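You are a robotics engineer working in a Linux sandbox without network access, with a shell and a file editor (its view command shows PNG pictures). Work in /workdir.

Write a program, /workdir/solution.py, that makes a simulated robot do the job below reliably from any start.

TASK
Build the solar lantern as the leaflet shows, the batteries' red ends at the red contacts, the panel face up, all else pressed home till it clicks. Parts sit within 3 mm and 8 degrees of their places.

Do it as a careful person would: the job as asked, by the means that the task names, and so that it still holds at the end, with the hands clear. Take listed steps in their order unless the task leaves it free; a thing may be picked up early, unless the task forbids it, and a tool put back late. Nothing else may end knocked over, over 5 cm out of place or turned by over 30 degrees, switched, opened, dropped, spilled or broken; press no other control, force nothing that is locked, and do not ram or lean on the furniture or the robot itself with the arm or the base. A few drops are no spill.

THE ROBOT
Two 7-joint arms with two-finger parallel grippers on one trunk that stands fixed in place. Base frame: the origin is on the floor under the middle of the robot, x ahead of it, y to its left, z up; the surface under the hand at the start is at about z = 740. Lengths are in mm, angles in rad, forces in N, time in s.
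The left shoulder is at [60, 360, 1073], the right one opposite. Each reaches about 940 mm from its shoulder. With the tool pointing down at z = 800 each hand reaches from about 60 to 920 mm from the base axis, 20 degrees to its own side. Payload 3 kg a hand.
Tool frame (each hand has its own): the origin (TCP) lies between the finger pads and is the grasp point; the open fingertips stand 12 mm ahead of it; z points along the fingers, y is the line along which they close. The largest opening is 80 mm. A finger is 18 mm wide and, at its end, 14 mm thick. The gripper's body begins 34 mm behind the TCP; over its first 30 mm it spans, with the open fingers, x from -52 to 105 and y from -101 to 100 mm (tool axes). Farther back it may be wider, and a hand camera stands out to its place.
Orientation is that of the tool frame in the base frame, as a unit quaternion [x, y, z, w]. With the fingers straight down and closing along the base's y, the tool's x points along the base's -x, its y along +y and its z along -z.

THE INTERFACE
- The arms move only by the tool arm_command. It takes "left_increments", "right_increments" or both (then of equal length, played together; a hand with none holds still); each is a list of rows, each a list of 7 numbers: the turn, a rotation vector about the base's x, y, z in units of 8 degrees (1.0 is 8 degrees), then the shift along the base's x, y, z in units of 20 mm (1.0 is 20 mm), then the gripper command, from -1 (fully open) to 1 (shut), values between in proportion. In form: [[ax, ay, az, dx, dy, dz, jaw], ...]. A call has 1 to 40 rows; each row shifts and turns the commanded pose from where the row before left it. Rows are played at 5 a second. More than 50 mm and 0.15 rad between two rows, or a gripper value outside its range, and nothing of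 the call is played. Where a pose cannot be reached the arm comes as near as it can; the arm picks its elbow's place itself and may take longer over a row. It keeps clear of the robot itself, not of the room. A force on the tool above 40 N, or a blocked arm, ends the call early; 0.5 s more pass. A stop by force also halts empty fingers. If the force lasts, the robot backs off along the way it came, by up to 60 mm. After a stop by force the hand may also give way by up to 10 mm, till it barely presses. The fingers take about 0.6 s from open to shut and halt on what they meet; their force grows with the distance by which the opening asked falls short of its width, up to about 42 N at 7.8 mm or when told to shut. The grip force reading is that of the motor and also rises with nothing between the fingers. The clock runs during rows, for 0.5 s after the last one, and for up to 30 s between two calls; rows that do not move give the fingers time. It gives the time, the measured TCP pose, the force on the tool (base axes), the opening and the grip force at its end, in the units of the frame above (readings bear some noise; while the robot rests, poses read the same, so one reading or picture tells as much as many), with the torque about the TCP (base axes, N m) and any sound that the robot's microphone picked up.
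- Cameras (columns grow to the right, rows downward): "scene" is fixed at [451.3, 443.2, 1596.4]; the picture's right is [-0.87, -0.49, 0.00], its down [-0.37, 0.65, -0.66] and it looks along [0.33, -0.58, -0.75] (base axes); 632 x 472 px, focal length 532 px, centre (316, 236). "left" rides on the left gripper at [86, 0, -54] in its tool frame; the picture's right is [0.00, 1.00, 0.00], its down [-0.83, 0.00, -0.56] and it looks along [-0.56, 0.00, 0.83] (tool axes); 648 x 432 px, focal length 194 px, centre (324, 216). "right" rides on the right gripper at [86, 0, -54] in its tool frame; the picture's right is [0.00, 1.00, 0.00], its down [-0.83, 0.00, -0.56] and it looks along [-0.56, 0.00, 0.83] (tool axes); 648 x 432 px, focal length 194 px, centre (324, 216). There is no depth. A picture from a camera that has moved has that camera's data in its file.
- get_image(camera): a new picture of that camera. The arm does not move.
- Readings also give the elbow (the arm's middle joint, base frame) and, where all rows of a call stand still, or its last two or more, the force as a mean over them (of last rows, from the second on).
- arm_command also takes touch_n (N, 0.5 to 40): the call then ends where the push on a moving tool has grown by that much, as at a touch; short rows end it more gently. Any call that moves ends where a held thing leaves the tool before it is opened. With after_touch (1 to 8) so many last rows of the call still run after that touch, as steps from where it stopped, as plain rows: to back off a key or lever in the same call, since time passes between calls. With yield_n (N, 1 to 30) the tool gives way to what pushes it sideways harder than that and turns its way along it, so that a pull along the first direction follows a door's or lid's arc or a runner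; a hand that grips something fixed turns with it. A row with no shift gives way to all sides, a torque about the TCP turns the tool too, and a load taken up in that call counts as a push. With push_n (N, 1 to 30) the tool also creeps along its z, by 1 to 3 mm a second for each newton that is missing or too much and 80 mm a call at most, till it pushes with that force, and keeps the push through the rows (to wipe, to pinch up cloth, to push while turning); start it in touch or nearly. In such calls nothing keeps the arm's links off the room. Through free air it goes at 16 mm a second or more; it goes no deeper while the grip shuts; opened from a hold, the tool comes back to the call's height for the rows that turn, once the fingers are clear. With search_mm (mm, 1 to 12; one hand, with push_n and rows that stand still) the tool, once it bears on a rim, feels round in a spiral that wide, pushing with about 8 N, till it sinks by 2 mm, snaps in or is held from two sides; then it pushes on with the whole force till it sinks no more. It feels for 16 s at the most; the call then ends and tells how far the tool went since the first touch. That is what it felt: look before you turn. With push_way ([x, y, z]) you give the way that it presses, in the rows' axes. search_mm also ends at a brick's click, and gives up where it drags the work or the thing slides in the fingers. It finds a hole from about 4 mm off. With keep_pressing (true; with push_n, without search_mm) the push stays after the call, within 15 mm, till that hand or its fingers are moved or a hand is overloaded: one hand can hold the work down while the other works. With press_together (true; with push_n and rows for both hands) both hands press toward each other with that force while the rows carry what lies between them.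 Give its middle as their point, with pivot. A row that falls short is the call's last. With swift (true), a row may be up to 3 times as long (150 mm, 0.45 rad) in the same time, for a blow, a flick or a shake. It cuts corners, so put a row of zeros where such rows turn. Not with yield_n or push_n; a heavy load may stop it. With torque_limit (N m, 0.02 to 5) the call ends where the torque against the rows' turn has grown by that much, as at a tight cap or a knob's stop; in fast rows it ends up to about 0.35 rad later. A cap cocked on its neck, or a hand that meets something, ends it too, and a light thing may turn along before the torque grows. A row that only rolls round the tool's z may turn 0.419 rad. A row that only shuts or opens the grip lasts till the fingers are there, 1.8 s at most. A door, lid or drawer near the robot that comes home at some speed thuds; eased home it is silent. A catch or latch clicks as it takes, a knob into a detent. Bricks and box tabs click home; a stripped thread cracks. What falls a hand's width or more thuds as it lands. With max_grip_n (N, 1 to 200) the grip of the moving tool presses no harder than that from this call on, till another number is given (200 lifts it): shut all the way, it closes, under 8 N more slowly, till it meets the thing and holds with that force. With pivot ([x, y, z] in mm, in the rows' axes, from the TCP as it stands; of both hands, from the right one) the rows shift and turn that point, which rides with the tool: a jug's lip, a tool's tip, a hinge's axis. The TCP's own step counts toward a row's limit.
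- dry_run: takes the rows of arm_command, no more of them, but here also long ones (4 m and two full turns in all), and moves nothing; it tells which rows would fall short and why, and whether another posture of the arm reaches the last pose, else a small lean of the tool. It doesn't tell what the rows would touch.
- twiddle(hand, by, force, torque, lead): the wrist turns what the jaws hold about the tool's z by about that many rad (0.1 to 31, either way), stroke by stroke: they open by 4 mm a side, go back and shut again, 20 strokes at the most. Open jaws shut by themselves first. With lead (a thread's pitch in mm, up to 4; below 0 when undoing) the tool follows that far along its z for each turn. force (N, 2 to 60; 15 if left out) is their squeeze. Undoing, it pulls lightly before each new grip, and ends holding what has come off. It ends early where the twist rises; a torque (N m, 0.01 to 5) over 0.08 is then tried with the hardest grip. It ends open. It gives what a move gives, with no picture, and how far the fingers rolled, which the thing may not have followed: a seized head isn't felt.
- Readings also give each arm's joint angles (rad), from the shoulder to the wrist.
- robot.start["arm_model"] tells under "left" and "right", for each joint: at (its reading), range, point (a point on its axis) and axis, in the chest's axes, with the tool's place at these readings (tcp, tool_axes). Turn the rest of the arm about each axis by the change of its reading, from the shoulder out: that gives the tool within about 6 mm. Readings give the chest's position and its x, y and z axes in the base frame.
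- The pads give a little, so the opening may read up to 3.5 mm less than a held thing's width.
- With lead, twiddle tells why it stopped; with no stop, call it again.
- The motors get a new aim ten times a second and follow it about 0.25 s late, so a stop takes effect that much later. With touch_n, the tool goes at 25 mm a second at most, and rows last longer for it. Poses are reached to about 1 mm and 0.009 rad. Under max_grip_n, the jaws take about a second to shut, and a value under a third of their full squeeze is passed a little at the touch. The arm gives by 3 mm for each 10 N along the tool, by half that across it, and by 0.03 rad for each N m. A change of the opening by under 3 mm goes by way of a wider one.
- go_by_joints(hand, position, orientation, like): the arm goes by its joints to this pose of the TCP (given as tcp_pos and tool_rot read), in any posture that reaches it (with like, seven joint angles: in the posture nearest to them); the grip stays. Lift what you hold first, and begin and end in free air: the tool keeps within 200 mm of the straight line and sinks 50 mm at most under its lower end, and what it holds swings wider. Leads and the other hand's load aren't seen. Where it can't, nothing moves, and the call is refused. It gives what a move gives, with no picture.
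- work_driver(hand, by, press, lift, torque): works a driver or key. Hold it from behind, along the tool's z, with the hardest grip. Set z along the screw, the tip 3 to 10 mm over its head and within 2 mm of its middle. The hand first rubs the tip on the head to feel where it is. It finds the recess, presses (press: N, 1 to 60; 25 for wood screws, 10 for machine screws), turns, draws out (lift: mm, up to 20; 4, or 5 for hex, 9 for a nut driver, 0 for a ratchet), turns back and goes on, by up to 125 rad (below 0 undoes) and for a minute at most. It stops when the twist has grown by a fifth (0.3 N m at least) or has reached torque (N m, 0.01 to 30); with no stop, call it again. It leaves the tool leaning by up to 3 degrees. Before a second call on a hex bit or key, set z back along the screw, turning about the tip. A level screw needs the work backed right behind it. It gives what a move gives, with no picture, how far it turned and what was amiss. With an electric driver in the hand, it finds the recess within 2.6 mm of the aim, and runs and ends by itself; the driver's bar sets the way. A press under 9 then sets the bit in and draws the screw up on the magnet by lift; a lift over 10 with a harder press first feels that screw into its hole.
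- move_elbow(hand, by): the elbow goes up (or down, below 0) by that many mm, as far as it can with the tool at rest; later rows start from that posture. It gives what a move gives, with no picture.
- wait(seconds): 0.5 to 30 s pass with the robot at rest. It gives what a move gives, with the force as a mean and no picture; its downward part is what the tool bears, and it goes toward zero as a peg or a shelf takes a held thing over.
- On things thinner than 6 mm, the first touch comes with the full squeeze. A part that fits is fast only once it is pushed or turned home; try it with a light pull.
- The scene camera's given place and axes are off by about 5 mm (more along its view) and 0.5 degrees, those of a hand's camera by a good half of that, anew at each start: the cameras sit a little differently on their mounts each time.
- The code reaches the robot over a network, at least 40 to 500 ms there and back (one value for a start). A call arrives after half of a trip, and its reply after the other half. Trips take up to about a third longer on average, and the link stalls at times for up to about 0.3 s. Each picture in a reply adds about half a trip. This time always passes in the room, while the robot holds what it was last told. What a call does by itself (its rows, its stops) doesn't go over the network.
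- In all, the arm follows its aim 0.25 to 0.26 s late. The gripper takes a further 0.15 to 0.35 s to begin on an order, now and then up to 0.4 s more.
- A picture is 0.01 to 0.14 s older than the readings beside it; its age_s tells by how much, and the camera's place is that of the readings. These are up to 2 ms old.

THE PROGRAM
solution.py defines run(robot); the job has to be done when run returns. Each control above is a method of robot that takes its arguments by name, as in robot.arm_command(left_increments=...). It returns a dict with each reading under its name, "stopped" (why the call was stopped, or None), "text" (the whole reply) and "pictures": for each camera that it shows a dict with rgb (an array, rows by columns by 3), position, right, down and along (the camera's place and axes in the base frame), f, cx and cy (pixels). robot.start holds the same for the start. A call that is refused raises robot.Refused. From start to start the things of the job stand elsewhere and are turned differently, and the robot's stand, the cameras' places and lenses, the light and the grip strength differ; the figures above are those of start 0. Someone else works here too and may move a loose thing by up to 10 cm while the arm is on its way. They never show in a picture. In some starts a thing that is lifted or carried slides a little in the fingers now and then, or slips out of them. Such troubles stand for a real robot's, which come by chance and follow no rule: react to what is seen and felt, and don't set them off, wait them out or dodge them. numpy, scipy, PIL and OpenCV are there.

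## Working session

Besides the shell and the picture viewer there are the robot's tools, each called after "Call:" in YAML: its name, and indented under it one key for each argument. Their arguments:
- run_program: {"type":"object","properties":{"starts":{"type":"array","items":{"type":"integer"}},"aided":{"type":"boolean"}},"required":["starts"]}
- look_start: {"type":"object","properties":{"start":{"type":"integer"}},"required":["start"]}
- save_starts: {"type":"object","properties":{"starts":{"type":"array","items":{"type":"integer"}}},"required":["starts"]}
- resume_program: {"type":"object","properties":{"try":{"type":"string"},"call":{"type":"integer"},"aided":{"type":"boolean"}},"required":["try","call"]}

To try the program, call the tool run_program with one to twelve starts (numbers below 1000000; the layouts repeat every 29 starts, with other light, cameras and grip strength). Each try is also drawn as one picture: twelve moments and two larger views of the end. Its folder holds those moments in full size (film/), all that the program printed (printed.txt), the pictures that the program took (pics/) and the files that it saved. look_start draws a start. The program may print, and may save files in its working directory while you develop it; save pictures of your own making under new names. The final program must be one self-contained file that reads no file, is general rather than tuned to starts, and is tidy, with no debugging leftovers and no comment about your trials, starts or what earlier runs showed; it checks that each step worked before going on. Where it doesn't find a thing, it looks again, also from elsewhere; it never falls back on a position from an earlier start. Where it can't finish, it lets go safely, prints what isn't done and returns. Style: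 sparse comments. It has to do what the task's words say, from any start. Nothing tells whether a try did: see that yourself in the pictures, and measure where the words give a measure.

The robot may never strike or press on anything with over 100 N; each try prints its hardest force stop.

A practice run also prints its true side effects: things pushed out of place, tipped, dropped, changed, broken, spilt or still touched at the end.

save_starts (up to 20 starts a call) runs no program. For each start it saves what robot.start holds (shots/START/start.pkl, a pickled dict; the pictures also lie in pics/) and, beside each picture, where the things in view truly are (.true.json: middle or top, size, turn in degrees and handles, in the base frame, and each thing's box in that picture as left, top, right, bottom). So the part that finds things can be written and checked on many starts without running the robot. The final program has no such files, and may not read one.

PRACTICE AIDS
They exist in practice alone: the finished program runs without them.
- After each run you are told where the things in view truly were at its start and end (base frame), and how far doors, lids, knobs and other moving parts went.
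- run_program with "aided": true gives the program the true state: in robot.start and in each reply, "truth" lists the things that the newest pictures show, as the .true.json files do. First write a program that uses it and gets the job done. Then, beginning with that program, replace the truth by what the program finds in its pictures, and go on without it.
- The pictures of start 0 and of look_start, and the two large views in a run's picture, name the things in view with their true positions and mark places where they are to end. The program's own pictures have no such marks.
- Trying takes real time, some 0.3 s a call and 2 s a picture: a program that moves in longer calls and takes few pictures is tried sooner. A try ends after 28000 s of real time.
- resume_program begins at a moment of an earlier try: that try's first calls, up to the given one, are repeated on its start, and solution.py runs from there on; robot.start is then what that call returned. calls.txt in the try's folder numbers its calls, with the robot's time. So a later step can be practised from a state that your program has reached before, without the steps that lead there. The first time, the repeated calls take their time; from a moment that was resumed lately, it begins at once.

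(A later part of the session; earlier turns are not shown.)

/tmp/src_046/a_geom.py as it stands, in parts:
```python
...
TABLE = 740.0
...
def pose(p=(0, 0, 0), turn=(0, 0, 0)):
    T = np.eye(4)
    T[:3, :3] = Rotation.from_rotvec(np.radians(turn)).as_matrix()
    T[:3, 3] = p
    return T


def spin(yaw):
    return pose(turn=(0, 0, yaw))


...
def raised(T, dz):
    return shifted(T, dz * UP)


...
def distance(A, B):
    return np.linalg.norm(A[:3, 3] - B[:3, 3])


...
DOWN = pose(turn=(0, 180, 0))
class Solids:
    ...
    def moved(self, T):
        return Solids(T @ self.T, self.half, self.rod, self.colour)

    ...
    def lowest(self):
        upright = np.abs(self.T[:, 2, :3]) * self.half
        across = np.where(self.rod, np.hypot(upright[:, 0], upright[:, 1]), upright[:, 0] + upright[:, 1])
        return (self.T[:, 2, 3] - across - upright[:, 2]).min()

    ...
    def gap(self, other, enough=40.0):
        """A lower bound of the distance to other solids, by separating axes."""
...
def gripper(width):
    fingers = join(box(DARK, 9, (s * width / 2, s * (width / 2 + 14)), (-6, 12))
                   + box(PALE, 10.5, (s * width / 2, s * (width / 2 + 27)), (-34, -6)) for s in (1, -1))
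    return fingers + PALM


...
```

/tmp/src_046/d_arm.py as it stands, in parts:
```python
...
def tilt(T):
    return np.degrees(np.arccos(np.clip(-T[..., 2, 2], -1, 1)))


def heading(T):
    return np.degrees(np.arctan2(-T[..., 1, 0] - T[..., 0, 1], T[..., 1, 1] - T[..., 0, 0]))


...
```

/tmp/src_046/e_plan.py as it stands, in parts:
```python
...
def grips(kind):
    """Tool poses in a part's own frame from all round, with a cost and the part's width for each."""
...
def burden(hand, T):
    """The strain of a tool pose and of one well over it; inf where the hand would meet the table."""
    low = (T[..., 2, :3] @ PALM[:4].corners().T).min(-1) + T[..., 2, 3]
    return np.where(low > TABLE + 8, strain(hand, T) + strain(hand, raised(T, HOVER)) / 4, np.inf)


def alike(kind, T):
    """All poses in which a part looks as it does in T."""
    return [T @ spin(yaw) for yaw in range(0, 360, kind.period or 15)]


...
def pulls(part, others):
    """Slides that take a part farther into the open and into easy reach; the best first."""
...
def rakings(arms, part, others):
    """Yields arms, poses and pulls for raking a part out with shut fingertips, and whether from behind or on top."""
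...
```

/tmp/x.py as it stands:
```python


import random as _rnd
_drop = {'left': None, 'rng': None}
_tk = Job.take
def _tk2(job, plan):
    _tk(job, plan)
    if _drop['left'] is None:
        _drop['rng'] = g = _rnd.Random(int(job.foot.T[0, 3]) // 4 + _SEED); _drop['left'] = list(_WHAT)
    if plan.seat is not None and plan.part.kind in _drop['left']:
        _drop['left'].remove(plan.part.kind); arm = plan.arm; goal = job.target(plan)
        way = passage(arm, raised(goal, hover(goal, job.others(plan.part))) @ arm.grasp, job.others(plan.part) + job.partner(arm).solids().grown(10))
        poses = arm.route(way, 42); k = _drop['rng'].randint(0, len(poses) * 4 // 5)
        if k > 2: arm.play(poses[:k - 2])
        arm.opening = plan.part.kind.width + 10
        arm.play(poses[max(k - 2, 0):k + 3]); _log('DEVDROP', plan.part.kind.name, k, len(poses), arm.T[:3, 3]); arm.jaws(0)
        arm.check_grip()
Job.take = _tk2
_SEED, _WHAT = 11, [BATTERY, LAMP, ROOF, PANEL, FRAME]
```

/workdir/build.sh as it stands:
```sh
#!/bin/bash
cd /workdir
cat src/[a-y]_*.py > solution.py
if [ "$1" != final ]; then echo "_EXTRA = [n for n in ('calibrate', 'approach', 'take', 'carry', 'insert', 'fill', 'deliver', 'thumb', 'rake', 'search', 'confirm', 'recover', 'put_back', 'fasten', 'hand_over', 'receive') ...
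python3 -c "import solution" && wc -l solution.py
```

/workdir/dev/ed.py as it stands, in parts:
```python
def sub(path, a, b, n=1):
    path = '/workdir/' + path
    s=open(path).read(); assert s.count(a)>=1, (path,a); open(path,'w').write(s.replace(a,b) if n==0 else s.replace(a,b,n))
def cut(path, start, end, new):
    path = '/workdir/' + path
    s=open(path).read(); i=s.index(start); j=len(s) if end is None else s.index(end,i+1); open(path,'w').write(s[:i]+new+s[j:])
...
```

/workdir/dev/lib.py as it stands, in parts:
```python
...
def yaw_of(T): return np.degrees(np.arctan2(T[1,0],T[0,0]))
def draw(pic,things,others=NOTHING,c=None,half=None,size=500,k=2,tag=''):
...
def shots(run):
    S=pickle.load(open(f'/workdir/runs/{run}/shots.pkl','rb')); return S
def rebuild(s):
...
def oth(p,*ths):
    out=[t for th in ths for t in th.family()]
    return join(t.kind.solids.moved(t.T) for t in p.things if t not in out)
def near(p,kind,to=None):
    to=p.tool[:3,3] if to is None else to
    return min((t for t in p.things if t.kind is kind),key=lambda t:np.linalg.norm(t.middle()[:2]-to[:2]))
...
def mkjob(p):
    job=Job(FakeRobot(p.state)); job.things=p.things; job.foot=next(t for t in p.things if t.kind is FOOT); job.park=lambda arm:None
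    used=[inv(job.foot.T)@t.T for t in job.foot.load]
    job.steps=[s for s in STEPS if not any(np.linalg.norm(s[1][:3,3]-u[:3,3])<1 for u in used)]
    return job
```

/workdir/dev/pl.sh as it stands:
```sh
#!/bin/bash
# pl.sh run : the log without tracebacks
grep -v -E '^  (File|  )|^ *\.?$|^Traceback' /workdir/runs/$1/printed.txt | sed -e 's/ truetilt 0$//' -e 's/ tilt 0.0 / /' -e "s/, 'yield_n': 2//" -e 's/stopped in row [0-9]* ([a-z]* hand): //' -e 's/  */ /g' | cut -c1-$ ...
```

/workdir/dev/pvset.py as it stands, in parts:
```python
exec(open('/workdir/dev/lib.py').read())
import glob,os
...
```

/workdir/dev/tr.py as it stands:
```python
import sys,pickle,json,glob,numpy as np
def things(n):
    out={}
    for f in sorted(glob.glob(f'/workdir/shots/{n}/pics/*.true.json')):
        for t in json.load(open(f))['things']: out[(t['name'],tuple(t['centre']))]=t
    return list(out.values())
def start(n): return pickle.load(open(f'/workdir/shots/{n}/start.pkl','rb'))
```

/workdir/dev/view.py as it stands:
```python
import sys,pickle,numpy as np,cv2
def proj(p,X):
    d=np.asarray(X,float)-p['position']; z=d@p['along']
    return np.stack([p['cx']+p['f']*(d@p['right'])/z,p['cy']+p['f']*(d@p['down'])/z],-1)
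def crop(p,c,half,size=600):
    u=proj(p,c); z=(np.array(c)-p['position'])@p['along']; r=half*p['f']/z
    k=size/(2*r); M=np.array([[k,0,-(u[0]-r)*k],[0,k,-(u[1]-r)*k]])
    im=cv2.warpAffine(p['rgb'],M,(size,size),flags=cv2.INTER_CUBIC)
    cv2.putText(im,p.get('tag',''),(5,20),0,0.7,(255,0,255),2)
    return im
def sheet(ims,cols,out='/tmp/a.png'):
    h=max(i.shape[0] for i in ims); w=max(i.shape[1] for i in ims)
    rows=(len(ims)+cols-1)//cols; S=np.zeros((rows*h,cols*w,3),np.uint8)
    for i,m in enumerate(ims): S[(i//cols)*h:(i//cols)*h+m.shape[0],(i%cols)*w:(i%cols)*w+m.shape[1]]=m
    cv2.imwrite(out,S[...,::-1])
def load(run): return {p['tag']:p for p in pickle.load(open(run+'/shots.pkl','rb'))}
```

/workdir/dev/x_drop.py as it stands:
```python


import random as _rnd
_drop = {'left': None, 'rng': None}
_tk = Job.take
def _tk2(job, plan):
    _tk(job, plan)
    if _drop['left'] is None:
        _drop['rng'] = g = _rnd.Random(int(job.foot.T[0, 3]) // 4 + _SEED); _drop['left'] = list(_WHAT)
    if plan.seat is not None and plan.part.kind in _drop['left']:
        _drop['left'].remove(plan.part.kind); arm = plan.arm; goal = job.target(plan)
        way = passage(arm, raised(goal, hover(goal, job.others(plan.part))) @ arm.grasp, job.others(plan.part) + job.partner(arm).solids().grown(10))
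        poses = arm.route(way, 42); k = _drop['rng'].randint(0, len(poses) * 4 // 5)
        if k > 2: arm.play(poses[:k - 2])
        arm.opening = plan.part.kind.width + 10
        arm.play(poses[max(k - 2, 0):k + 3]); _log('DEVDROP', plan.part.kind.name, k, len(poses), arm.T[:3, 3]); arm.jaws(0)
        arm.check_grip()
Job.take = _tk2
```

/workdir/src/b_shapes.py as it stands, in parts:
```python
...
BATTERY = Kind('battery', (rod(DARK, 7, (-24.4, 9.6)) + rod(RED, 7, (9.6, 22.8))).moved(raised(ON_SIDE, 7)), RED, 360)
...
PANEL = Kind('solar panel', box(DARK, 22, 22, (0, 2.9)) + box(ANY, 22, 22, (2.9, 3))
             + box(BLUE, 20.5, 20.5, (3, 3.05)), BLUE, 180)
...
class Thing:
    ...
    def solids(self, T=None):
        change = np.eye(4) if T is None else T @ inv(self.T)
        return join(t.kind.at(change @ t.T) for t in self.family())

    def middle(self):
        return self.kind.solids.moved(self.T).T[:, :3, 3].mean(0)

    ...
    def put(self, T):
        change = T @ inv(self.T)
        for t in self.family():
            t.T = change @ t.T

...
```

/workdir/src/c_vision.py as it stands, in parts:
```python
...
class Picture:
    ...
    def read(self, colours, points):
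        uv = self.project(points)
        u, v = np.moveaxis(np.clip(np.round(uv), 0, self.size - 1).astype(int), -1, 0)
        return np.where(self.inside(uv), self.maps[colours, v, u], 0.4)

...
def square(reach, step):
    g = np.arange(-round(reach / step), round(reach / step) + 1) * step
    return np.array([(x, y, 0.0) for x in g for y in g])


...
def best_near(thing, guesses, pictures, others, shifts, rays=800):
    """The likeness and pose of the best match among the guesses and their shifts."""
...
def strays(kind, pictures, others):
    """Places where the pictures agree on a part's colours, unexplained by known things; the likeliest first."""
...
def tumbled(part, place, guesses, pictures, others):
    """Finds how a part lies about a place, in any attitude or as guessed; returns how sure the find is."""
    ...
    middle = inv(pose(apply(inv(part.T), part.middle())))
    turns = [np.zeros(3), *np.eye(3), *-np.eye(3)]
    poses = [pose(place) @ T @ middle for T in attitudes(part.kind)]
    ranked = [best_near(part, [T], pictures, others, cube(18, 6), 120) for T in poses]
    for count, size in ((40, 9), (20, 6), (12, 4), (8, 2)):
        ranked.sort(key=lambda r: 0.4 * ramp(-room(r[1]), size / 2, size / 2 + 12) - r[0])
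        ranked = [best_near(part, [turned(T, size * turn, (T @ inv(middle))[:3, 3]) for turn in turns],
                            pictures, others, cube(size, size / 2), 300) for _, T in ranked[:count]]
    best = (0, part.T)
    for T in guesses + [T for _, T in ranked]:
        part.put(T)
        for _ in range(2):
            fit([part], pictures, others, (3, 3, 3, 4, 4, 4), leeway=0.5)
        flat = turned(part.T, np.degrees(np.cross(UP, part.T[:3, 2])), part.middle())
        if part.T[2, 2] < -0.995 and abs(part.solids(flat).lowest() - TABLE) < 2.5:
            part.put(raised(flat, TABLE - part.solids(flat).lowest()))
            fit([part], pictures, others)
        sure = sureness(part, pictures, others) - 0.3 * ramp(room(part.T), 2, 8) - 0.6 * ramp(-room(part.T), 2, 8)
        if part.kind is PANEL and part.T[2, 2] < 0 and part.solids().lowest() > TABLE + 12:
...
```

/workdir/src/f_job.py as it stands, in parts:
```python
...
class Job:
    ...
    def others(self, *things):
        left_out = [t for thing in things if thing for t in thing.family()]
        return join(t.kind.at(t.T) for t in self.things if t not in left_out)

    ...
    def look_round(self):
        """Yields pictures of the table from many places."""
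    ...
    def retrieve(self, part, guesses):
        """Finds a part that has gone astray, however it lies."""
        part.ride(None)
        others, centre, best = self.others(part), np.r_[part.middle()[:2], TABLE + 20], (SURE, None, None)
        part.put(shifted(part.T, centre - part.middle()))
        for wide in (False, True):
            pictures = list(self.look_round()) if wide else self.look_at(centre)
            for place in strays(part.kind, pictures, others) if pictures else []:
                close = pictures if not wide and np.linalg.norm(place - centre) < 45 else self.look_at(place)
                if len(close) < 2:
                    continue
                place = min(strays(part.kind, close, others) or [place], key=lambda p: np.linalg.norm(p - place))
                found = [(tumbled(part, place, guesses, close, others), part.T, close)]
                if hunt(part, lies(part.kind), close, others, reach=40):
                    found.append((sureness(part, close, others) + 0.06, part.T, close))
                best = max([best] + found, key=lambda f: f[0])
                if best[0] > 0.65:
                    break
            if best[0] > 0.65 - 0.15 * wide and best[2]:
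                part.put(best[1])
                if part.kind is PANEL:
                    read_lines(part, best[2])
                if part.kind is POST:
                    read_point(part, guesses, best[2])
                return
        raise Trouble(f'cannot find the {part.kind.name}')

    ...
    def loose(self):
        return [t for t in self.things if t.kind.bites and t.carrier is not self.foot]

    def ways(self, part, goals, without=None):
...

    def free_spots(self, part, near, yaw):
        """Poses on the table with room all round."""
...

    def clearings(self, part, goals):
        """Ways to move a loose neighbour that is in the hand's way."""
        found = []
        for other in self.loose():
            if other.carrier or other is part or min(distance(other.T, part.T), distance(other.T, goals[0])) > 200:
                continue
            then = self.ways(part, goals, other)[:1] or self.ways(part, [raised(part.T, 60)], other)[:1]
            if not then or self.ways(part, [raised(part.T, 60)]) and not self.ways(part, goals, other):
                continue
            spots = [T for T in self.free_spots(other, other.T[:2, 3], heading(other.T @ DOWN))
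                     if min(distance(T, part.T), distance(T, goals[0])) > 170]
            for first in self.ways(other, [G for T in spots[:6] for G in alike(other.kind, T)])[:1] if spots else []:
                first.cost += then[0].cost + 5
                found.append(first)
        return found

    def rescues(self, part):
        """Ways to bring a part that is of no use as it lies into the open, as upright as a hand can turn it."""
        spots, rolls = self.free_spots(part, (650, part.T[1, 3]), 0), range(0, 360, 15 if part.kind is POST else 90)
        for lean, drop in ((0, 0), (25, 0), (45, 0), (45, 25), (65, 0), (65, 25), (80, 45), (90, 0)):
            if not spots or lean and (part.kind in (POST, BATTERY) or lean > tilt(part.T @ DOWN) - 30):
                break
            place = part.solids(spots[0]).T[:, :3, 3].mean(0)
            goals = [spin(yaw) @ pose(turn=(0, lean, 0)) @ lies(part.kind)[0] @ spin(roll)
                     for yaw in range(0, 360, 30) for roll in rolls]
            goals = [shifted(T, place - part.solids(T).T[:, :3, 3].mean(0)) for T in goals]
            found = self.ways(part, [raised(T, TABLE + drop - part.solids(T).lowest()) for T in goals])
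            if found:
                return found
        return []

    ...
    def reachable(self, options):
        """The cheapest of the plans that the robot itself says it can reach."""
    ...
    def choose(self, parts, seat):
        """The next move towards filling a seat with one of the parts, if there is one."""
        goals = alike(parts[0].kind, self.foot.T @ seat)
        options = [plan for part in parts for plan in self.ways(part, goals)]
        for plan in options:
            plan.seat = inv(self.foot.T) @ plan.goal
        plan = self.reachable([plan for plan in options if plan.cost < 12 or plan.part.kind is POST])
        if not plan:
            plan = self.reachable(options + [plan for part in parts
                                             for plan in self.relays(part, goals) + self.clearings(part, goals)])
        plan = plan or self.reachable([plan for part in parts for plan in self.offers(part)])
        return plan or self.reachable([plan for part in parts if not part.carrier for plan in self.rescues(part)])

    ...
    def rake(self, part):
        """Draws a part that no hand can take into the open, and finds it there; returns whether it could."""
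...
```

View /tmp/v.png

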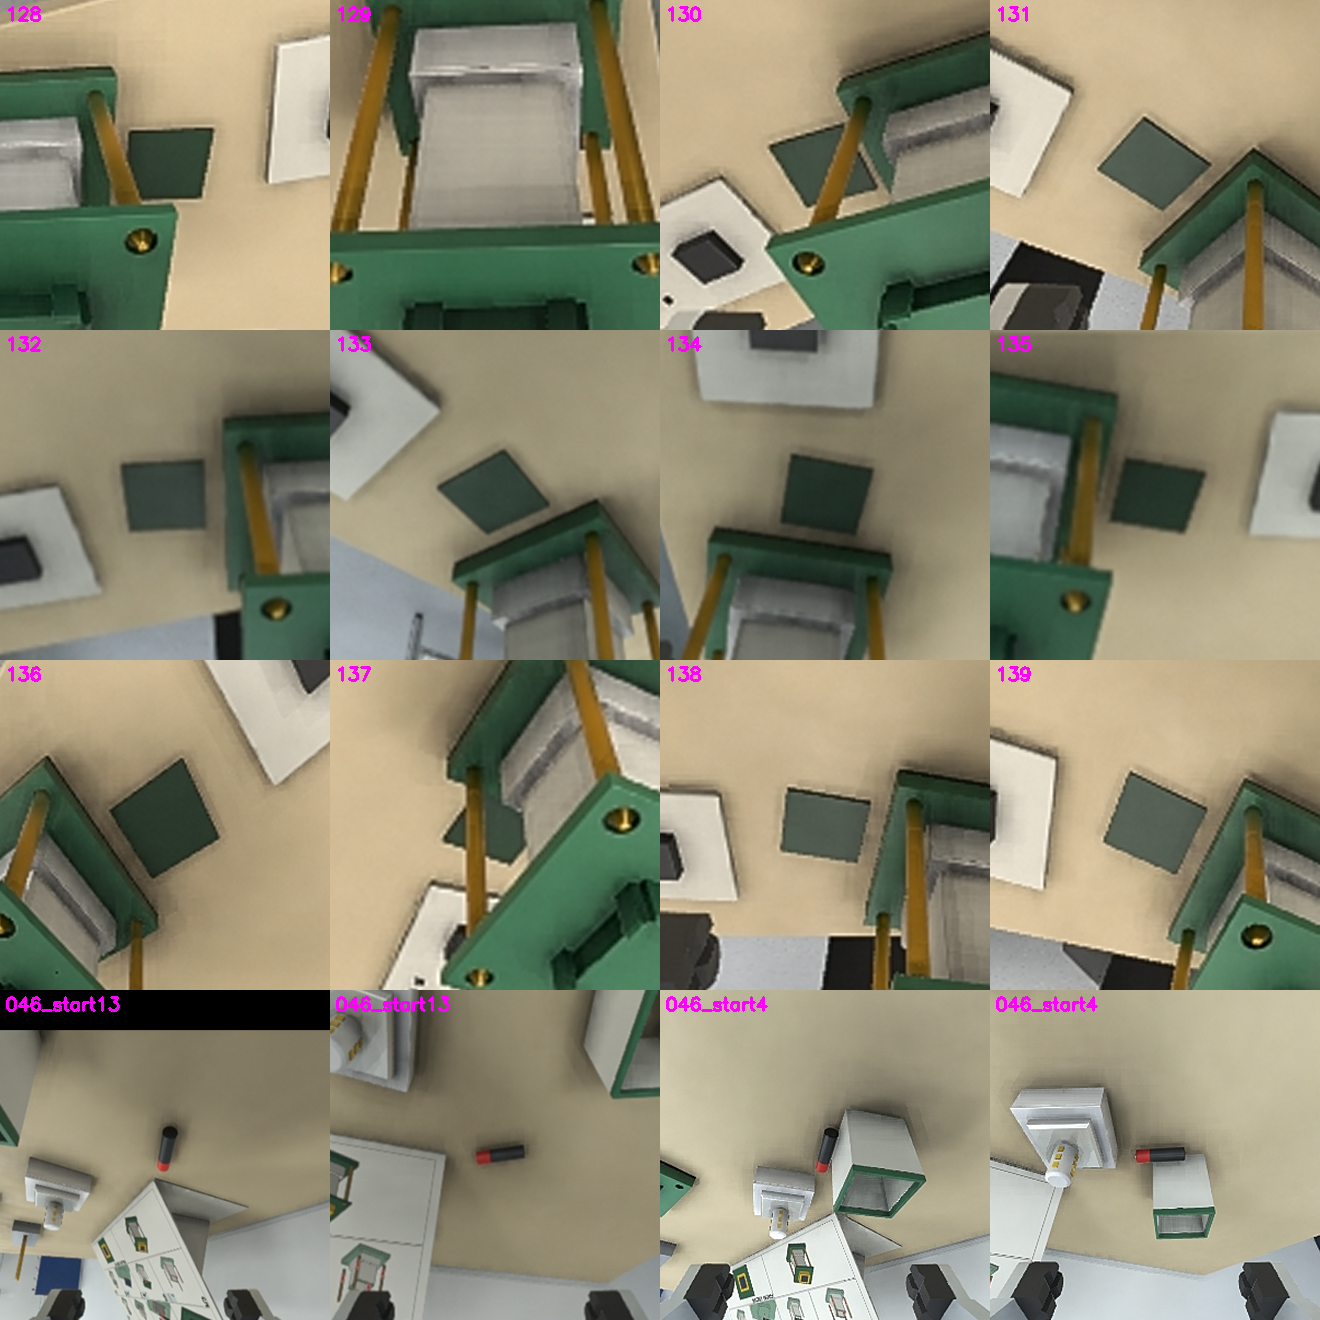

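```bash
cd /workdir && export OMP_NUM_THREADS=1 && cat > /tmp/e.py <<'EOF'
exec(open('/workdir/dev/ed.py').read())
sub(C,'''    best = (0, part.T)
    for T in guesses + [T for _, T in ranked]:
''','''    if part.kind is PANEL:
        face_down = [pose((*place[:2], TABLE + 3), (180, 0, 0)) @ spin(yaw) for yaw in range(0, 90, 10)]
        ranked.append(best_near(part, face_down, pictures, others, square(20, 4)))
    best = (0, part.T)
    for T in guesses + [T for _, T in ranked]:
''')
cut(J,'    def clearings(self, part, goals):','    def rescues(self, part):','''    def neighbours(self, part, *places):
        return [t for t in self.loose()
                if not t.carrier and t is not part and min(distance(t.T, T) for T in places) < 200]

    def removals(self, part, places, away):
        """Ways to set a part down well away from some places."""
        spots = [T for T in self.free_spots(part, part.T[:2, 3], heading(part.T @ DOWN))
                 if min(distance(T, place) for place in places) > away]
        return self.ways(part, [G for T in spots[:6] for G in alike(part.kind, T)])[:1] if spots else []

    def clearings(self, part, goals):
        """Ways to move a loose neighbour that is in the hand's way."""
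        found = []
        for other in self.neighbours(part, part.T, goals[0]):
            then = self.ways(part, goals, other)[:1] or self.ways(part, [raised(part.T, 60)], other)[:1]
            if not then or self.ways(part, [raised(part.T, 60)]) and not self.ways(part, goals, other):
                continue
            for first in self.removals(other, (part.T, goals[0]), 170):
                first.cost += then[0].cost + 5
                found.append(first)
        return found

''')
sub(J,'''            if not plan:
                if any(self.rake(t) for t in parts if not t.carrier):
                    continue
                for pic in self.look_round():
''','''            if not plan and any(self.rake(t) for t in parts if not t.carrier):
                continue
            plan = plan or self.reachable([plan for t in parts for other in self.neighbours(t, t.T)
                                           for plan in self.removals(other, [t.T], 260)])
            if not plan:
                for pic in self.look_round():
''')
EOF
cat dev/ed.py; python3 /tmp/e.py; sed -n '/def neighbours/,/def rescues/p' src/f_job.py
cat > /tmp/fd.py <<'EOF'
exec(open('/workdir/dev/lib.py').read())
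S=shots('042_start13')
for a in (128,132,136):
    P=[rebuild(s) for s in S[a:a+4]]; p=P[0]; part=near(p,PANEL); o=oth(p,part)
    for place in strays(PANEL,P,o):
        r=tumbled(part,place,[],P,o); print(a,place,round(r,2),part.middle(),part.T[:3,2])
for run in ('046_start13','046_start4'):
    S=shots(run); p=rebuild(S[-1]); job=mkjob(p); print(run)
    b=[t for t in p.things if t.kind is BATTERY and not t.carrier][0]
    for n in range(4):
        plan=job.choose([b],job.steps[0][1]); rk=next(rakings(job.arms,b,job.others(b)),None)
        print(' plan',plan and (plan.part.kind.name,plan.seat is not None),'rake',rk and (rk[0].hand,round(tilt(rk[1])),rk[2],rk[3]))
        if rk or plan and plan.part is b: break
        plan=plan or job.reachable([q for other in job.neighbours(b,b.T) for q in job.removals(other,[b.T],260)])
        if not plan: print(' none'); break
        print('  move',plan.part.kind.name,plan.part.middle(),plan.goal[:3,3],round(plan.cost,1)); plan.part.put(plan.goal)
EOF
python3 /tmp/fd.py
```

```text
def sub(path, a, b, n=1):
    path = '/workdir/' + path
    s=open(path).read(); assert s.count(a)>=1, (path,a); open(path,'w').write(s.replace(a,b) if n==0 else s.replace(a,b,n))
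def cut(path, start, end, new):
    path = '/workdir/' + path
    s=open(path).read(); i=s.index(start); j=len(s) if end is None else s.index(end,i+1); open(path,'w').write(s[:i]+new+s[j:])
A,B,C,D,P,J=('src/'+n+'.py' for n in ('a_geom','b_shapes','c_vision','d_arm','e_plan','f_job'))
    def neighbours(self, part, *places):
        return [t for t in self.loose()
                if not t.carrier and t is not part and min(distance(t.T, T) for T in places) < 200]

    def removals(self, part, places, away):
        """Ways to set a part down well away from some places."""
        spots = [T for T in self.free_spots(part, part.T[:2, 3], heading(part.T @ DOWN))
                 if min(distance(T, place) for place in places) > away]
        return self.ways(part, [G for T in spots[:6] for G in alike(part.kind, T)])[:1] if spots else []

    def clearings(self, part, goals):
        """Ways to move a loose neighbour that is in the hand's way."""
        found = []
        for other in self.neighbours(part, part.T, goals[0]):
            then = self.ways(part, goals, other)[:1] or self.ways(part, [raised(part.T, 60)], other)[:1]
            if not then or self.ways(part, [raised(part.T, 60)]) and not self.ways(part, goals, other):
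                continue
            for first in self.removals(other, (part.T, goals[0]), 170):
                first.cost += then[0].cost + 5
                found.append(first)
        return found

    def rescues(self, part):
128 [628.73 -16.06 751.55] 0.77 [625.39 -15.52 740.53] [ 0. -0. -1.]
128 [646.97 -96.65 772.56] 0.32 [ 638.69 -110.36  757.98] [ 0.18 -0.01 -0.98]
128 [654.11 -49.37 799.44] 0.2 [661.7  -77.92 770.94] [ 0.59 -0.58 -0.56]
132 [626.94 -15.26 750.46] 0.83 [625.81 -15.81 740.53] [ 0.  0. -1.]
132 [619.09 -58.24 779.87] 0.32 [621.01 -41.71 751.08] [-0.11 -0.61 -0.79]
132 [ 792.22 -166.92  759.34] 0.16 [ 794.54 -173.09  751.8 ] [-0.07 -0.91  0.42]
136 [628.81 -20.51 752.49] 0.76 [625.67 -15.39 740.52] [ 0. -0. -1.]
136 [649.35 -89.29 767.82] 0.1 [ 653.76 -107.75  778.53] [ 0.75 -0.19 -0.64]
136 [ 795.07 -170.2   756.73] 0.23 [ 795.76 -181.43  731.79] [-0.08 -0.89  0.45]
046_start13
 plan None rake None
  move shade [792.19 211.77 791.  ] [675. 270. 740.] 1.6
 plan None rake None
  move lamp unit [844.62  42.02 771.  ] [585. 270. 740.] 8.0
 plan None rake None
 none
046_start4
 plan None rake None
  move lamp unit [894.61  59.97 771.  ] [615. 240. 740.] 16.8
 plan None rake None
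  move shade [903.01 178.6  791.  ] [675. 300. 740.] 19.2
 plan None rake ('left', 30, array([-106.25,  -28.47,    0.  ]), True)
```

```bash
cd /workdir && rm -rf /tmp/src_047 && cp -r src /tmp/src_047 && (cat dev/x_drop.py; echo "_SEED, _WHAT = 11, [BATTERY, PANEL, PANEL]") > /tmp/x.py; ./build.sh /tmp/x.py
```

```text
1999 solution.py
```

Call:
run_program:
  starts: [4,10,17,22]
  aided: true

```text
start 4: the program ran to its end; ended at 1270 s after 584 calls; force stops 0; side effects: none; picture: runs/047_start4/film.png
truly, at the start (base frame, mm): lantern foot middle [753.0, -47.0, 756.0], turned -93.0 degrees; lantern solar panel middle [628.0, -35.0, 756.0], turned -89.0 degrees; red-ended battery middle [626.0, 69.0, 753.0], turned 1.0 degrees; red-ended battery middle [626.0, 24.0, 753.0], turned 1.0 degrees; lamp unit middle [893.0, 60.0, 774.0], turned -58.0 degrees; opal shade middle [900.0, 178.0, 776.0], turned -57.0 degrees; corner post middle [830.0, -261.0, 804.0], turned -88.0 degrees; corner post middle [832.0, -301.0, 804.0], turned -88.0 degrees; corner post middle [833.0, -341.0, 804.0], turned -88.0 degrees; corner post middle [834.0, -381.0, 804.0], turned -88.0 degrees; lantern roof middle [698.0, -250.0, 754.0], turned -87.0 degrees; panel frame middle [748.0, -419.0, 748.0], turned -120.0 degrees; parts rest middle [627.0, 9.0, 747.0], turned -89.0 degrees
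truly, at the end (base frame, mm): lantern foot middle [755.0, -47.0, 756.0], turned -93.0 degrees; lantern solar panel middle [679.0, -37.0, 746.0], turned -96.0 degrees; lamp unit middle [755.0, -47.0, 790.0], turned -93.0 degrees; opal shade middle [755.0, -47.0, 818.0], turned -93.0 degrees; corner post middle [794.0, -91.0, 803.0], turned -63.0 degrees; corner post middle [715.0, -3.0, 803.0], turned -64.0 degrees; corner post middle [710.0, -87.0, 803.0], turned -63.0 degrees; corner post middle [799.0, -8.0, 803.0], turned -94.0 degrees; lantern roof middle [755.0, -47.0, 861.0], turned -93.0 degrees; panel frame middle [748.0, -419.0, 748.0], turned -120.0 degrees
                                                                                                                                                                                                                                                                                                                                                                                                                                                                                                                                                                                                                                                                                                                                                                                                                                                                                                                                                                                                                                                                                                                                                                                                                                                                                                                                                                                                                                                                                                                                                                                                                                                                                                                                                                                      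                                                                                                                                                                                                                                                                                                                                                                                                                                                                                                                                                                                                                                                                                                                                                                                                            .

start 10: the program ran to its end; ended at 1033 s after 571 calls; force stops 0; side effects: none; picture: runs/047_start10/film.png
truly, at the start (base frame, mm): lantern foot middle [739.0, -69.0, 756.0], turned -94.0 degrees; lantern solar panel middle [679.0, 89.0, 756.0], turned -83.0 degrees; red-ended battery middle [667.0, 192.0, 753.0], turned 7.0 degrees; red-ended battery middle [672.0, 148.0, 753.0], turned 7.0 degrees; lamp unit middle [863.0, 83.0, 774.0], turned -87.0 degrees; opal shade middle [813.0, 224.0, 776.0], turned -75.0 degrees; corner post middle [788.0, -249.0, 804.0], turned -94.0 degrees; corner post middle [785.0, -289.0, 804.0], turned -94.0 degrees; corner post middle [782.0, -329.0, 804.0], turned -94.0 degrees; corner post middle [779.0, -369.0, 804.0], turned -94.0 degrees; lantern roof middle [606.0, -183.0, 754.0], turned -84.0 degrees; panel frame middle [598.0, -358.0, 748.0], turned -93.0 degrees; parts rest middle [674.0, 133.0, 747.0], turned -83.0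 degrees; post holder middle [783.0, -309.0, 752.0], turned -94.0 degrees
truly, at the end (base frame, mm): lantern foot middle [739.0, -70.0, 756.0], turned -94.0 degrees; lantern solar panel middle [739.0, -69.0, 872.0], turned -93.0 degrees; lamp unit middle [739.0, -70.0, 790.0], turned -93.0 degrees; opal shade middle [739.0, -70.0, 818.0], turned -93.0 degrees; corner post middle [778.0, -114.0, 803.0], turned -94.0 degrees; corner post middle [695.0, -109.0, 803.0], turned -79.0 degrees; corner post middle [700.0, -25.0, 803.0], turned -64.0 degrees; corner post middle [784.0, -30.0, 803.0], turned -94.0 degrees; lantern roof middle [739.0, -70.0, 861.0], turned -93.0 degrees; panel frame middle [739.0, -70.0, 869.0], turned -93.0 degrees
                                                                                                                                                                                                                                                                                                                                                                                                                                                                                                                                                                                                                                                                                                                                                                                                                                                                                                                                                                                                                                                                                                                                                                                                                                                                                                                                                                                                                                                                                                                                                                                                                                                                                                          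                                                                                                                                                                                                                                                                                                                                                                                                                                                                                                                                                                                                                                                                                                                                                                                                                                                                                        .

start 17: the program ran to its end; ended at 959 s after 535 calls; force stops 0; side effects: none; picture: runs/047_start17/film.png
truly, at the start (base frame, mm): lantern foot middle [772.0, -75.0, 756.0], turned -73.0 degrees; lantern solar panel middle [629.0, -27.0, 756.0], turned -98.0 degrees; red-ended battery middle [644.0, 76.0, 753.0], turned -8.0 degrees; red-ended battery middle [637.0, 31.0, 753.0], turned -8.0 degrees; lamp unit middle [756.0, 42.0, 774.0], turned -95.0 degrees; opal shade middle [684.0, 158.0, 776.0], turned -93.0 degrees; corner post middle [848.0, -196.0, 804.0], turned -106.0 degrees; corner post middle [837.0, -234.0, 804.0], turned -106.0 degrees; corner post middle [826.0, -273.0, 804.0], turned -106.0 degrees; corner post middle [815.0, -311.0, 804.0], turned -106.0 degrees; lantern roof middle [675.0, -219.0, 754.0], turned -88.0 degrees; panel frame middle [688.0, -336.0, 748.0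], turned -112.0 degrees; parts rest middle [635.0, 16.0, 747.0], turned -98.0 degrees
truly, at the end (base frame, mm): lantern foot middle [771.0, -74.0, 756.0], turned -73.0 degrees; lantern solar panel middle [771.0, -74.0, 872.0], turned -73.0 degrees; lamp unit middle [771.0, -74.0, 790.0], turned -72.0 degrees; opal shade middle [771.0, -74.0, 818.0], turned -73.0 degrees; corner post middle [719.0, -47.0, 803.0], turned -117.0 degrees; corner post middle [744.0, -127.0, 803.0], turned -87.0 degrees; corner post middle [799.0, -22.0, 803.0], turned -103.0 degrees; corner post middle [824.0, -102.0, 803.0], turned -117.0 degrees; lantern roof middle [771.0, -74.0, 861.0], turned -73.0 degrees; panel frame middle [771.0, -74.0, 869.0], turned -73.0 degrees
                                                                                                                                                                                                                                                                                                                                                                                                                                                                                                                                                                                                                                                                                                                                                                                                                                                                                                                                                                                                                                                                                                                                                                                                                                                                                                                                                                                                                                                                                                                                                                                                                                                                                          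                                                                                                                                                                                                                                                                                                                                                                                                                                                                                                                                                                                                                                                                                                                                                                                                                                                                                                        .

start 22: the program ran to its end; ended at 884 s after 482 calls; force stops 0; side effects: none; picture: runs/047_start22/film.png
truly, at the start (base frame, mm): lantern foot middle [744.0, -78.0, 756.0], turned -110.0 degrees; lantern solar panel middle [649.0, 105.0, 756.0], turned -92.0 degrees; red-ended battery middle [652.0, 209.0, 753.0], turned -2.0 degrees; red-ended battery middle [651.0, 164.0, 753.0], turned -2.0 degrees; lamp unit middle [757.0, 94.0, 774.0], turned -118.0 degrees; opal shade middle [787.0, 189.0, 776.0], turned -98.0 degrees; corner post middle [840.0, -289.0, 804.0], turned -104.0 degrees; corner post middle [830.0, -328.0, 804.0], turned -104.0 degrees; corner post middle [821.0, -367.0, 804.0], turned -104.0 degrees; corner post middle [811.0, -406.0, 804.0], turned -104.0 degrees; lantern roof middle [650.0, -281.0, 754.0], turned -96.0 degrees; panel frame middle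 [730.0, -396.0, 748.0], turned -87.0 degrees; parts rest middle [651.0, 149.0, 747.0], turned -92.0 degrees; post holder middle [826.0, -348.0, 752.0], turned -104.0 degrees
truly, at the end (base frame, mm): lantern foot middle [745.0, -77.0, 756.0], turned -110.0 degrees; lantern solar panel middle [745.0, -78.0, 872.0], turned -109.0 degrees; lamp unit middle [745.0, -77.0, 790.0], turned 160.0 degrees; opal shade middle [745.0, -77.0, 818.0], turned -110.0 degrees; corner post middle [691.0, -102.0, 803.0], turned -80.0 degrees; corner post middle [720.0, -23.0, 803.0], turned -95.0 degrees; corner post middle [770.0, -131.0, 803.0], turned -84.0 degrees; corner post middle [799.0, -52.0, 803.0], turned -95.0 degrees; lantern roof middle [745.0, -77.0, 861.0], turned -109.0 degrees; panel frame middle [745.0, -77.0, 869.0], turned -19.0 degrees; parts rest middle [651.0, 148.0, 747.0], turned -92.0 degrees
                                                                                                                                                                                                                                                                                                                                                                                                                                                                                                                                                                                                                                                                                                                                                                                                                                                                                                                                                                                                                                                                                                                                                                                                                                                                                                                                                                                                                                                                                                                                  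                                                                                                                                                                                                                                                                                                                                                                                                                                                                                                                                                                                                                                                                                                                                                                                                                                                                                                                                                                                                                                                                .
```

```bash
cd /workdir && ./build.sh final; dev/pl.sh 047_start4 170 | sed -n '/FILLED roof/,$p' | grep -v "^\[[0-9|]*\] #" | head -70
```

```text
1883 solution.py
[874|776] FILLED roof snaps 9 pops 0
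[874|777] PLAN solar panel right last=True cost 1.9 lean 0 then 0 tilted 0 to [754.5 -47.3 870.3] call 434
[876|779] pic 101 sure 0.96 parts rest at [626.5 10.7 747.5] yaw -88.9 ERR [-0.5 0.7 0.5] yaw 0.1
[880|783] pic 102 sure 0.98 parts rest at [627.1 10.6 747.5] yaw -88.5 ERR [0.1 0.6 0.5] yaw 0.5
[894|793] DEVDROP solar panel 6 10 [753.1 -46.9 953.6]
the solar panel slipped out; trying again
[948|853] tumbled 0.75 pic 110 from [677.8 -36.2 751.5] solar panel at [678.3 -36.6 745.5] yaw 84.7 tilt 8.9 ERR [-0.7 0.4 -0.5] yaw 0.7 truetilt 10
[948|853] hunt 0.88 solar panel at [678.7 -36.7 741.5] yaw -4.6 ERR [-0.3 0.3 -4.5] yaw -88.6 truetilt 10
[948|853] RETRIEVED solar panel at [678.7 -36.7 741.5] yaw 85.4 ERR [-0.3 0.3 -4.5] yaw 1.4 truetilt 10
[948|854] NOPLAN
[948|873] RAKED False
[987|889] UNFOLD left [-0.072, -0.454, -0.093, 2.698, -0.049, 0.901, -0.122]
[1035|918] TROUBLE in approach no way to bring the solar panel to its place
no way to bring the solar panel to its place; trying again
[1042|922] NOPLAN
[1042|941] RAKED False
[1112|977] TROUBLE in approach no way to bring the solar panel to its place
no way to bring the solar panel to its place; trying again
[1120|981] NOPLAN
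[1120|1002] RAKED False
[1189|1038] TROUBLE in approach no way to bring the solar panel to its place
no way to bring the solar panel to its place; trying again
[1196|1042] NOPLAN
[1196|1061] RAKED False
[1265|1107] TROUBLE in approach no way to bring the solar panel to its place
no way to bring the solar panel to its place; trying again
[1265|1107] TROUBLE in fill no way to bring the solar panel to its place
Not done: solar panel, panel frame (no way to bring the solar panel to its place)
[1270|1111] END pictures 135 calls 584
```

```bash
cd /workdir && export OMP_NUM_THREADS=1 && cat > /tmp/fd.py <<'EOF'
exec(open('/workdir/dev/lib.py').read())
S=shots('047_start4'); p=rebuild(S[112]); job=mkjob(p)
for t in p.things: print('  ',t.kind.name,t.middle(),round(yaw_of(t.T)),t.carrier and t.carrier.kind.name)
b=near(p,PANEL); o=job.others(b)
print(b.solids().gap(o),pulls(b,o)[:6])
t=time.time()
for rk in itertools.islice(rakings(job.arms,b,o),8):
    arm,T,pull,behind=rk; print(arm.hand,T[:3,3],round(heading(T)),round(tilt(T)),pull,behind,round(time.time()-t))
sheet([draw(rebuild(S[i]),[b],o,b.middle(),110,450) for i in range(107,111)],4,'/tmp/v.png')
EOF
python3 /tmp/fd.py;  dev/pl.sh 047_start4 170 | sed -n '/FILLED roof/,$p' | grep -i "dry" | head
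```

```text
   leaflet [1060.97 -136.64  873.07] -89 None
   foot [754.49 -47.25 759.32] -93 None
   parts rest [626.4   36.05 747.75] -88 None
   battery [769.22 -52.49 767.02] -93 foot
   battery [739.26 -50.8  767.03] -93 foot
   solar panel [678.74 -36.69 742.48] 85 None
   shade [754.51 -47.26 833.03] -3 foot
   lamp unit [754.49 -47.25 787.03] -3 foot
   roof [754.52 -47.26 864.24] -3 foot
   panel frame [ 748.4  -418.88  751.5 ] 60 None
   post holder [ 832.02 -320.07  752.5 ] 92 None
   post [798.79  -7.68 802.14] 87 foot
   post [710.21 -86.83 802.16] 117 foot
   post [714.92  -2.96 802.17] 117 foot
   post [794.07 -91.55 802.14] 117 foot
-3.0044059757771584 [array([-55.  , -95.26,   0.  ]), array([-77.78, -77.78,   0.  ]), array([ -28.47, -106.25,    0.  ]), array([-77.78,  77.78,   0.  ]), array([-95.26,  55.  ,   0.  ]), array([-55.  ,  95.26,   0.  ])]
```

View /tmp/v.png

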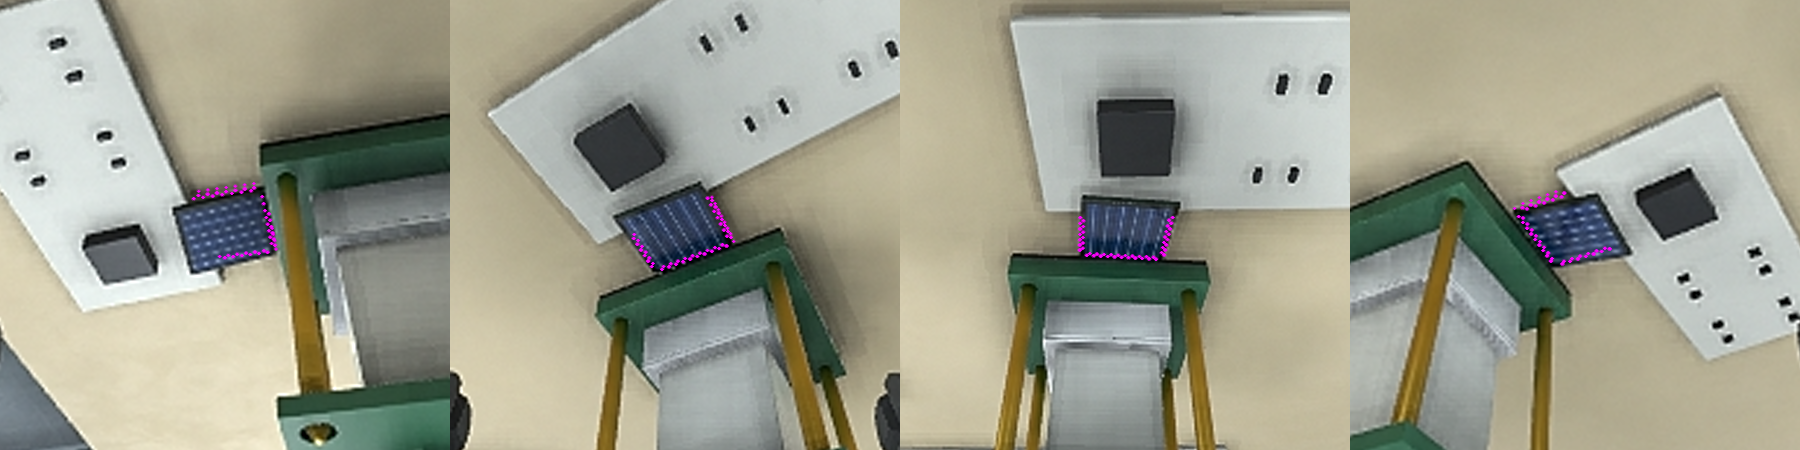

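```bash
cd /workdir && export OMP_NUM_THREADS=1 && cat > /tmp/fd.py <<'EOF'
exec(open('/workdir/dev/lib.py').read())
S=shots('047_start4'); p=rebuild(S[112]); job=mkjob(p)
b=near(p,PANEL); o=job.others(b)
P=[rebuild(S[i]) for i in range(107,111)]
print(tumbled(b,np.array([677.8,-36.2,751.5]),[],P,o),b.middle(),b.T[:3,2],b.solids().gap(o),b.solids().lowest())
print(pulls(b,o)[:6])
t=time.time()
plan=job.choose([b],job.steps[0][1]); print('plan',plan and (plan.cost,plan.seat is not None,tilt(plan.origin@plan.grasp)))
for rk in itertools.islice(rakings(job.arms,b,o),8):
    arm,T,pull,behind=rk; print(arm.hand,T[:3,3],round(heading(T)),round(tilt(T)),pull,behind,round(time.time()-t))
grasps,costs,widths=grips(PANEL); picks=b.T@grasps
for T,w in zip(picks,widths):
    if np.isfinite(burden('right',T)) and T[2,3]>TABLE+5 and abs(T[2,1])<.75:
        h=gripper(w+6); print(round(heading(T)),round(tilt(T)),T[:3,3],[round(x,1) for x in (h[:4].moved(T).gap(o),h[:4].moved(T).lowest()-TABLE,h[4:].moved(T).gap(o))])
EOF
python3 /tmp/fd.py | head -70
```

```text
0.7460462763606847 [678.36 -36.64 746.52] [ 0.16 -0.01  0.99] -0.6913827821622931 740.4657824192644
[array([  -0., -110.,    0.]), array([  0., 110.,   0.]), array([-18.12, -67.61,   0.  ])]
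plan None
-5 24 [682.21 -36.97 754.49] [np.float64(-0.3), np.float64(-0.3), np.float64(-44.2)]
-5 19 [681.42 -36.89 754.81] [np.float64(-0.7), np.float64(0.4), np.float64(-39.1)]
-5 14 [680.61 -36.82 755.06] [np.float64(-1.2), np.float64(1.1), np.float64(-30.5)]
-5 9 [679.78 -36.74 755.23] [np.float64(-1.6), np.float64(1.8), np.float64(-23.6)]
-5 4 [678.93 -36.66 755.33] [np.float64(-2.1), np.float64(2.6), np.float64(-15.8)]
-5 1 [678.08 -36.58 755.36] [np.float64(-2.7), np.float64(3.1), np.float64(-4.9)]
-5 6 [677.23 -36.5  755.31] [np.float64(-3.4), np.float64(2.3), np.float64(-2.3)]
-5 11 [676.39 -36.43 755.19] [np.float64(-3.7), np.float64(1.6), np.float64(-2.3)]
-5 16 [675.56 -36.35 754.99] [np.float64(-3.9), np.float64(0.9), np.float64(-2.2)]
-5 21 [674.75 -36.28 754.73] [np.float64(-4.0), np.float64(0.2), np.float64(0.6)]
-5 26 [673.97 -36.2  754.39] [np.float64(-4.3), np.float64(-0.5), np.float64(6.5)]
87 27 [680.01 -32.61 754.31] [np.float64(-16.4), np.float64(-6.5), np.float64(-45.2)]
86 22 [679.99 -33.4  754.64] [np.float64(-16.4), np.float64(-5.8), np.float64(-37.2)]
86 18 [679.96 -34.21 754.89] [np.float64(-16.4), np.float64(-5.1), np.float64(-40.7)]
85 14 [679.91 -35.04 755.08] [np.float64(-16.4), np.float64(-4.4), np.float64(-44.5)]
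85 11 [679.85 -35.89 755.19] [np.float64(-16.5), np.float64(-3.7), np.float64(-50.0)]
85 9 [679.78 -36.74 755.23] [np.float64(-16.6), np.float64(-2.9), np.float64(-49.8)]
84 10 [679.69 -37.59 755.2 ] [np.float64(-16.5), np.float64(-3.6), np.float64(-52.2)]
84 13 [679.59 -38.43 755.09] [np.float64(-16.5), np.float64(-4.4), np.float64(-53.7)]
83 17 [679.49 -39.26 754.91] [np.float64(-16.4), np.float64(-5.1), np.float64(-48.1)]
83 22 [679.37 -40.07 754.66] [np.float64(-16.4), np.float64(-5.8), np.float64(-42.2)]
83 26 [679.25 -40.85 754.34] [np.float64(-16.3), np.float64(-6.4), np.float64(-36.3)]
175 41 [671.84 -36.01 752.99] [np.float64(-5.1), np.float64(-2.1), np.float64(-15.6)]
175 36 [672.51 -36.07 753.51] [np.float64(-4.8), np.float64(-1.6), np.float64(-22.4)]
175 31 [673.22 -36.14 753.98] [np.float64(-4.5), np.float64(-1.1), np.float64(-23.6)]
175 26 [673.97 -36.2  754.39] [np.float64(-4.3), np.float64(-0.5), np.float64(-19.3)]
175 21 [674.75 -36.28 754.73] [np.float64(-4.0), np.float64(0.2), np.float64(-22.7)]
175 16 [675.56 -36.35 754.99] [np.float64(-3.9), np.float64(0.9), np.float64(-29.5)]
175 11 [676.39 -36.43 755.19] [np.float64(-3.7), np.float64(1.6), np.float64(-35.8)]
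175 6 [677.23 -36.5  755.31] [np.float64(-3.4), np.float64(2.3), np.float64(-32.1)]
175 1 [678.08 -36.58 755.36] [np.float64(-2.7), np.float64(3.1), np.float64(-24.0)]
175 4 [678.93 -36.66 755.33] [np.float64(-2.1), np.float64(2.6), np.float64(-21.3)]
175 9 [679.78 -36.74 755.23] [np.float64(-1.6), np.float64(1.8), np.float64(-23.6)]
175 14 [680.61 -36.82 755.06] [np.float64(-1.2), np.float64(1.1), np.float64(-30.5)]
175 19 [681.42 -36.89 754.81] [np.float64(-0.7), np.float64(0.4), np.float64(-39.1)]
175 24 [682.21 -36.97 754.49] [np.float64(-0.3), np.float64(-0.3), np.float64(-44.2)]
-5 24 [682.83 -37.02 755.86] [np.float64(1.2), np.float64(1.1), np.float64(-44.9)]
-5 19 [681.92 -36.94 756.23] [np.float64(0.8), np.float64(1.8), np.float64(-39.6)]
-5 14 [680.98 -36.85 756.51] [np.float64(0.3), np.float64(2.5), np.float64(-30.8)]
-5 9 [680.02 -36.76 756.71] [np.float64(-0.1), np.float64(3.3), np.float64(-22.1)]
-5 4 [679.04 -36.67 756.83] [np.float64(-0.6), np.float64(4.1), np.float64(-15.8)]
-5 1 [678.06 -36.58 756.86] [np.float64(-1.2), np.float64(4.6), np.float64(-6.4)]
-5 6 [677.08 -36.49 756.8 ] [np.float64(-2.0), np.float64(3.8), np.float64(-2.3)]
-5 11 [676.11 -36.4  756.66] [np.float64(-2.7), np.float64(3.1), np.float64(-2.3)]
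-5 16 [675.15 -36.31 756.44] [np.float64(-3.5), np.float64(2.3), np.float64(-2.2)]
-5 21 [674.22 -36.22 756.13] [np.float64(-4.0), np.float64(1.6), np.float64(1.0)]
-5 26 [673.32 -36.14 755.74] [np.float64(-4.3), np.float64(0.9), np.float64(7.2)]
87 27 [680.29 -31.99 755.65] [np.float64(-16.5), np.float64(-5.1), np.float64(-44.6)]
86 22 [680.26 -32.9  756.03] [np.float64(-16.6), np.float64(-4.4), np.float64(-37.7)]
86 18 [680.23 -33.84 756.32] [np.float64(-16.6), np.float64(-3.7), np.float64(-40.3)]
85 14 [680.17 -34.8  756.54] [np.float64(-16.6), np.float64(-3.0), np.float64(-44.2)]
85 11 [680.1  -35.78 756.67] [np.float64(-16.6), np.float64(-2.2), np.float64(-49.7)]
85 9 [680.02 -36.76 756.71] [np.float64(-16.6), np.float64(-1.4), np.float64(-48.3)]
84 10 [679.92 -37.74 756.67] [np.float64(-16.5), np.float64(-2.2), np.float64(-50.7)]
84 13 [679.81 -38.71 756.55] [np.float64(-16.5), np.float64(-2.9), np.float64(-52.2)]
83 17 [679.68 -39.67 756.34] [np.float64(-16.4), np.float64(-3.7), np.float64(-47.7)]
83 22 [679.55 -40.6  756.05] [np.float64(-16.4), np.float64(-4.4), np.float64(-41.7)]
83 26 [679.41 -41.5  755.68] [np.float64(-16.3), np.float64(-5.1), np.float64(-35.7)]
175 41 [670.86 -35.92 754.12] [np.float64(-5.1), np.float64(-1.0), np.float64(-14.1)]
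175 36 [671.63 -35.99 754.73] [np.float64(-4.8), np.float64(-0.4), np.float64(-21.9)]
175 31 [672.45 -36.06 755.27] [np.float64(-4.5), np.float64(0.2), np.float64(-24.9)]
175 26 [673.32 -36.14 755.74] [np.float64(-4.3), np.float64(0.9), np.float64(-20.6)]
175 21 [674.22 -36.22 756.13] [np.float64(-4.0), np.float64(1.6), np.float64(-21.2)]
175 16 [675.15 -36.31 756.44] [np.float64(-3.5), np.float64(2.3), np.float64(-28.0)]
175 11 [676.11 -36.4  756.66] [np.float64(-2.7), np.float64(3.1), np.float64(-34.3)]
175 6 [677.08 -36.49 756.8 ] [np.float64(-2.0), np.float64(3.8), np.float64(-32.2)]
175 1 [678.06 -36.58 756.86] [np.float64(-1.2), np.float64(4.6), np.float64(-24.0)]
```

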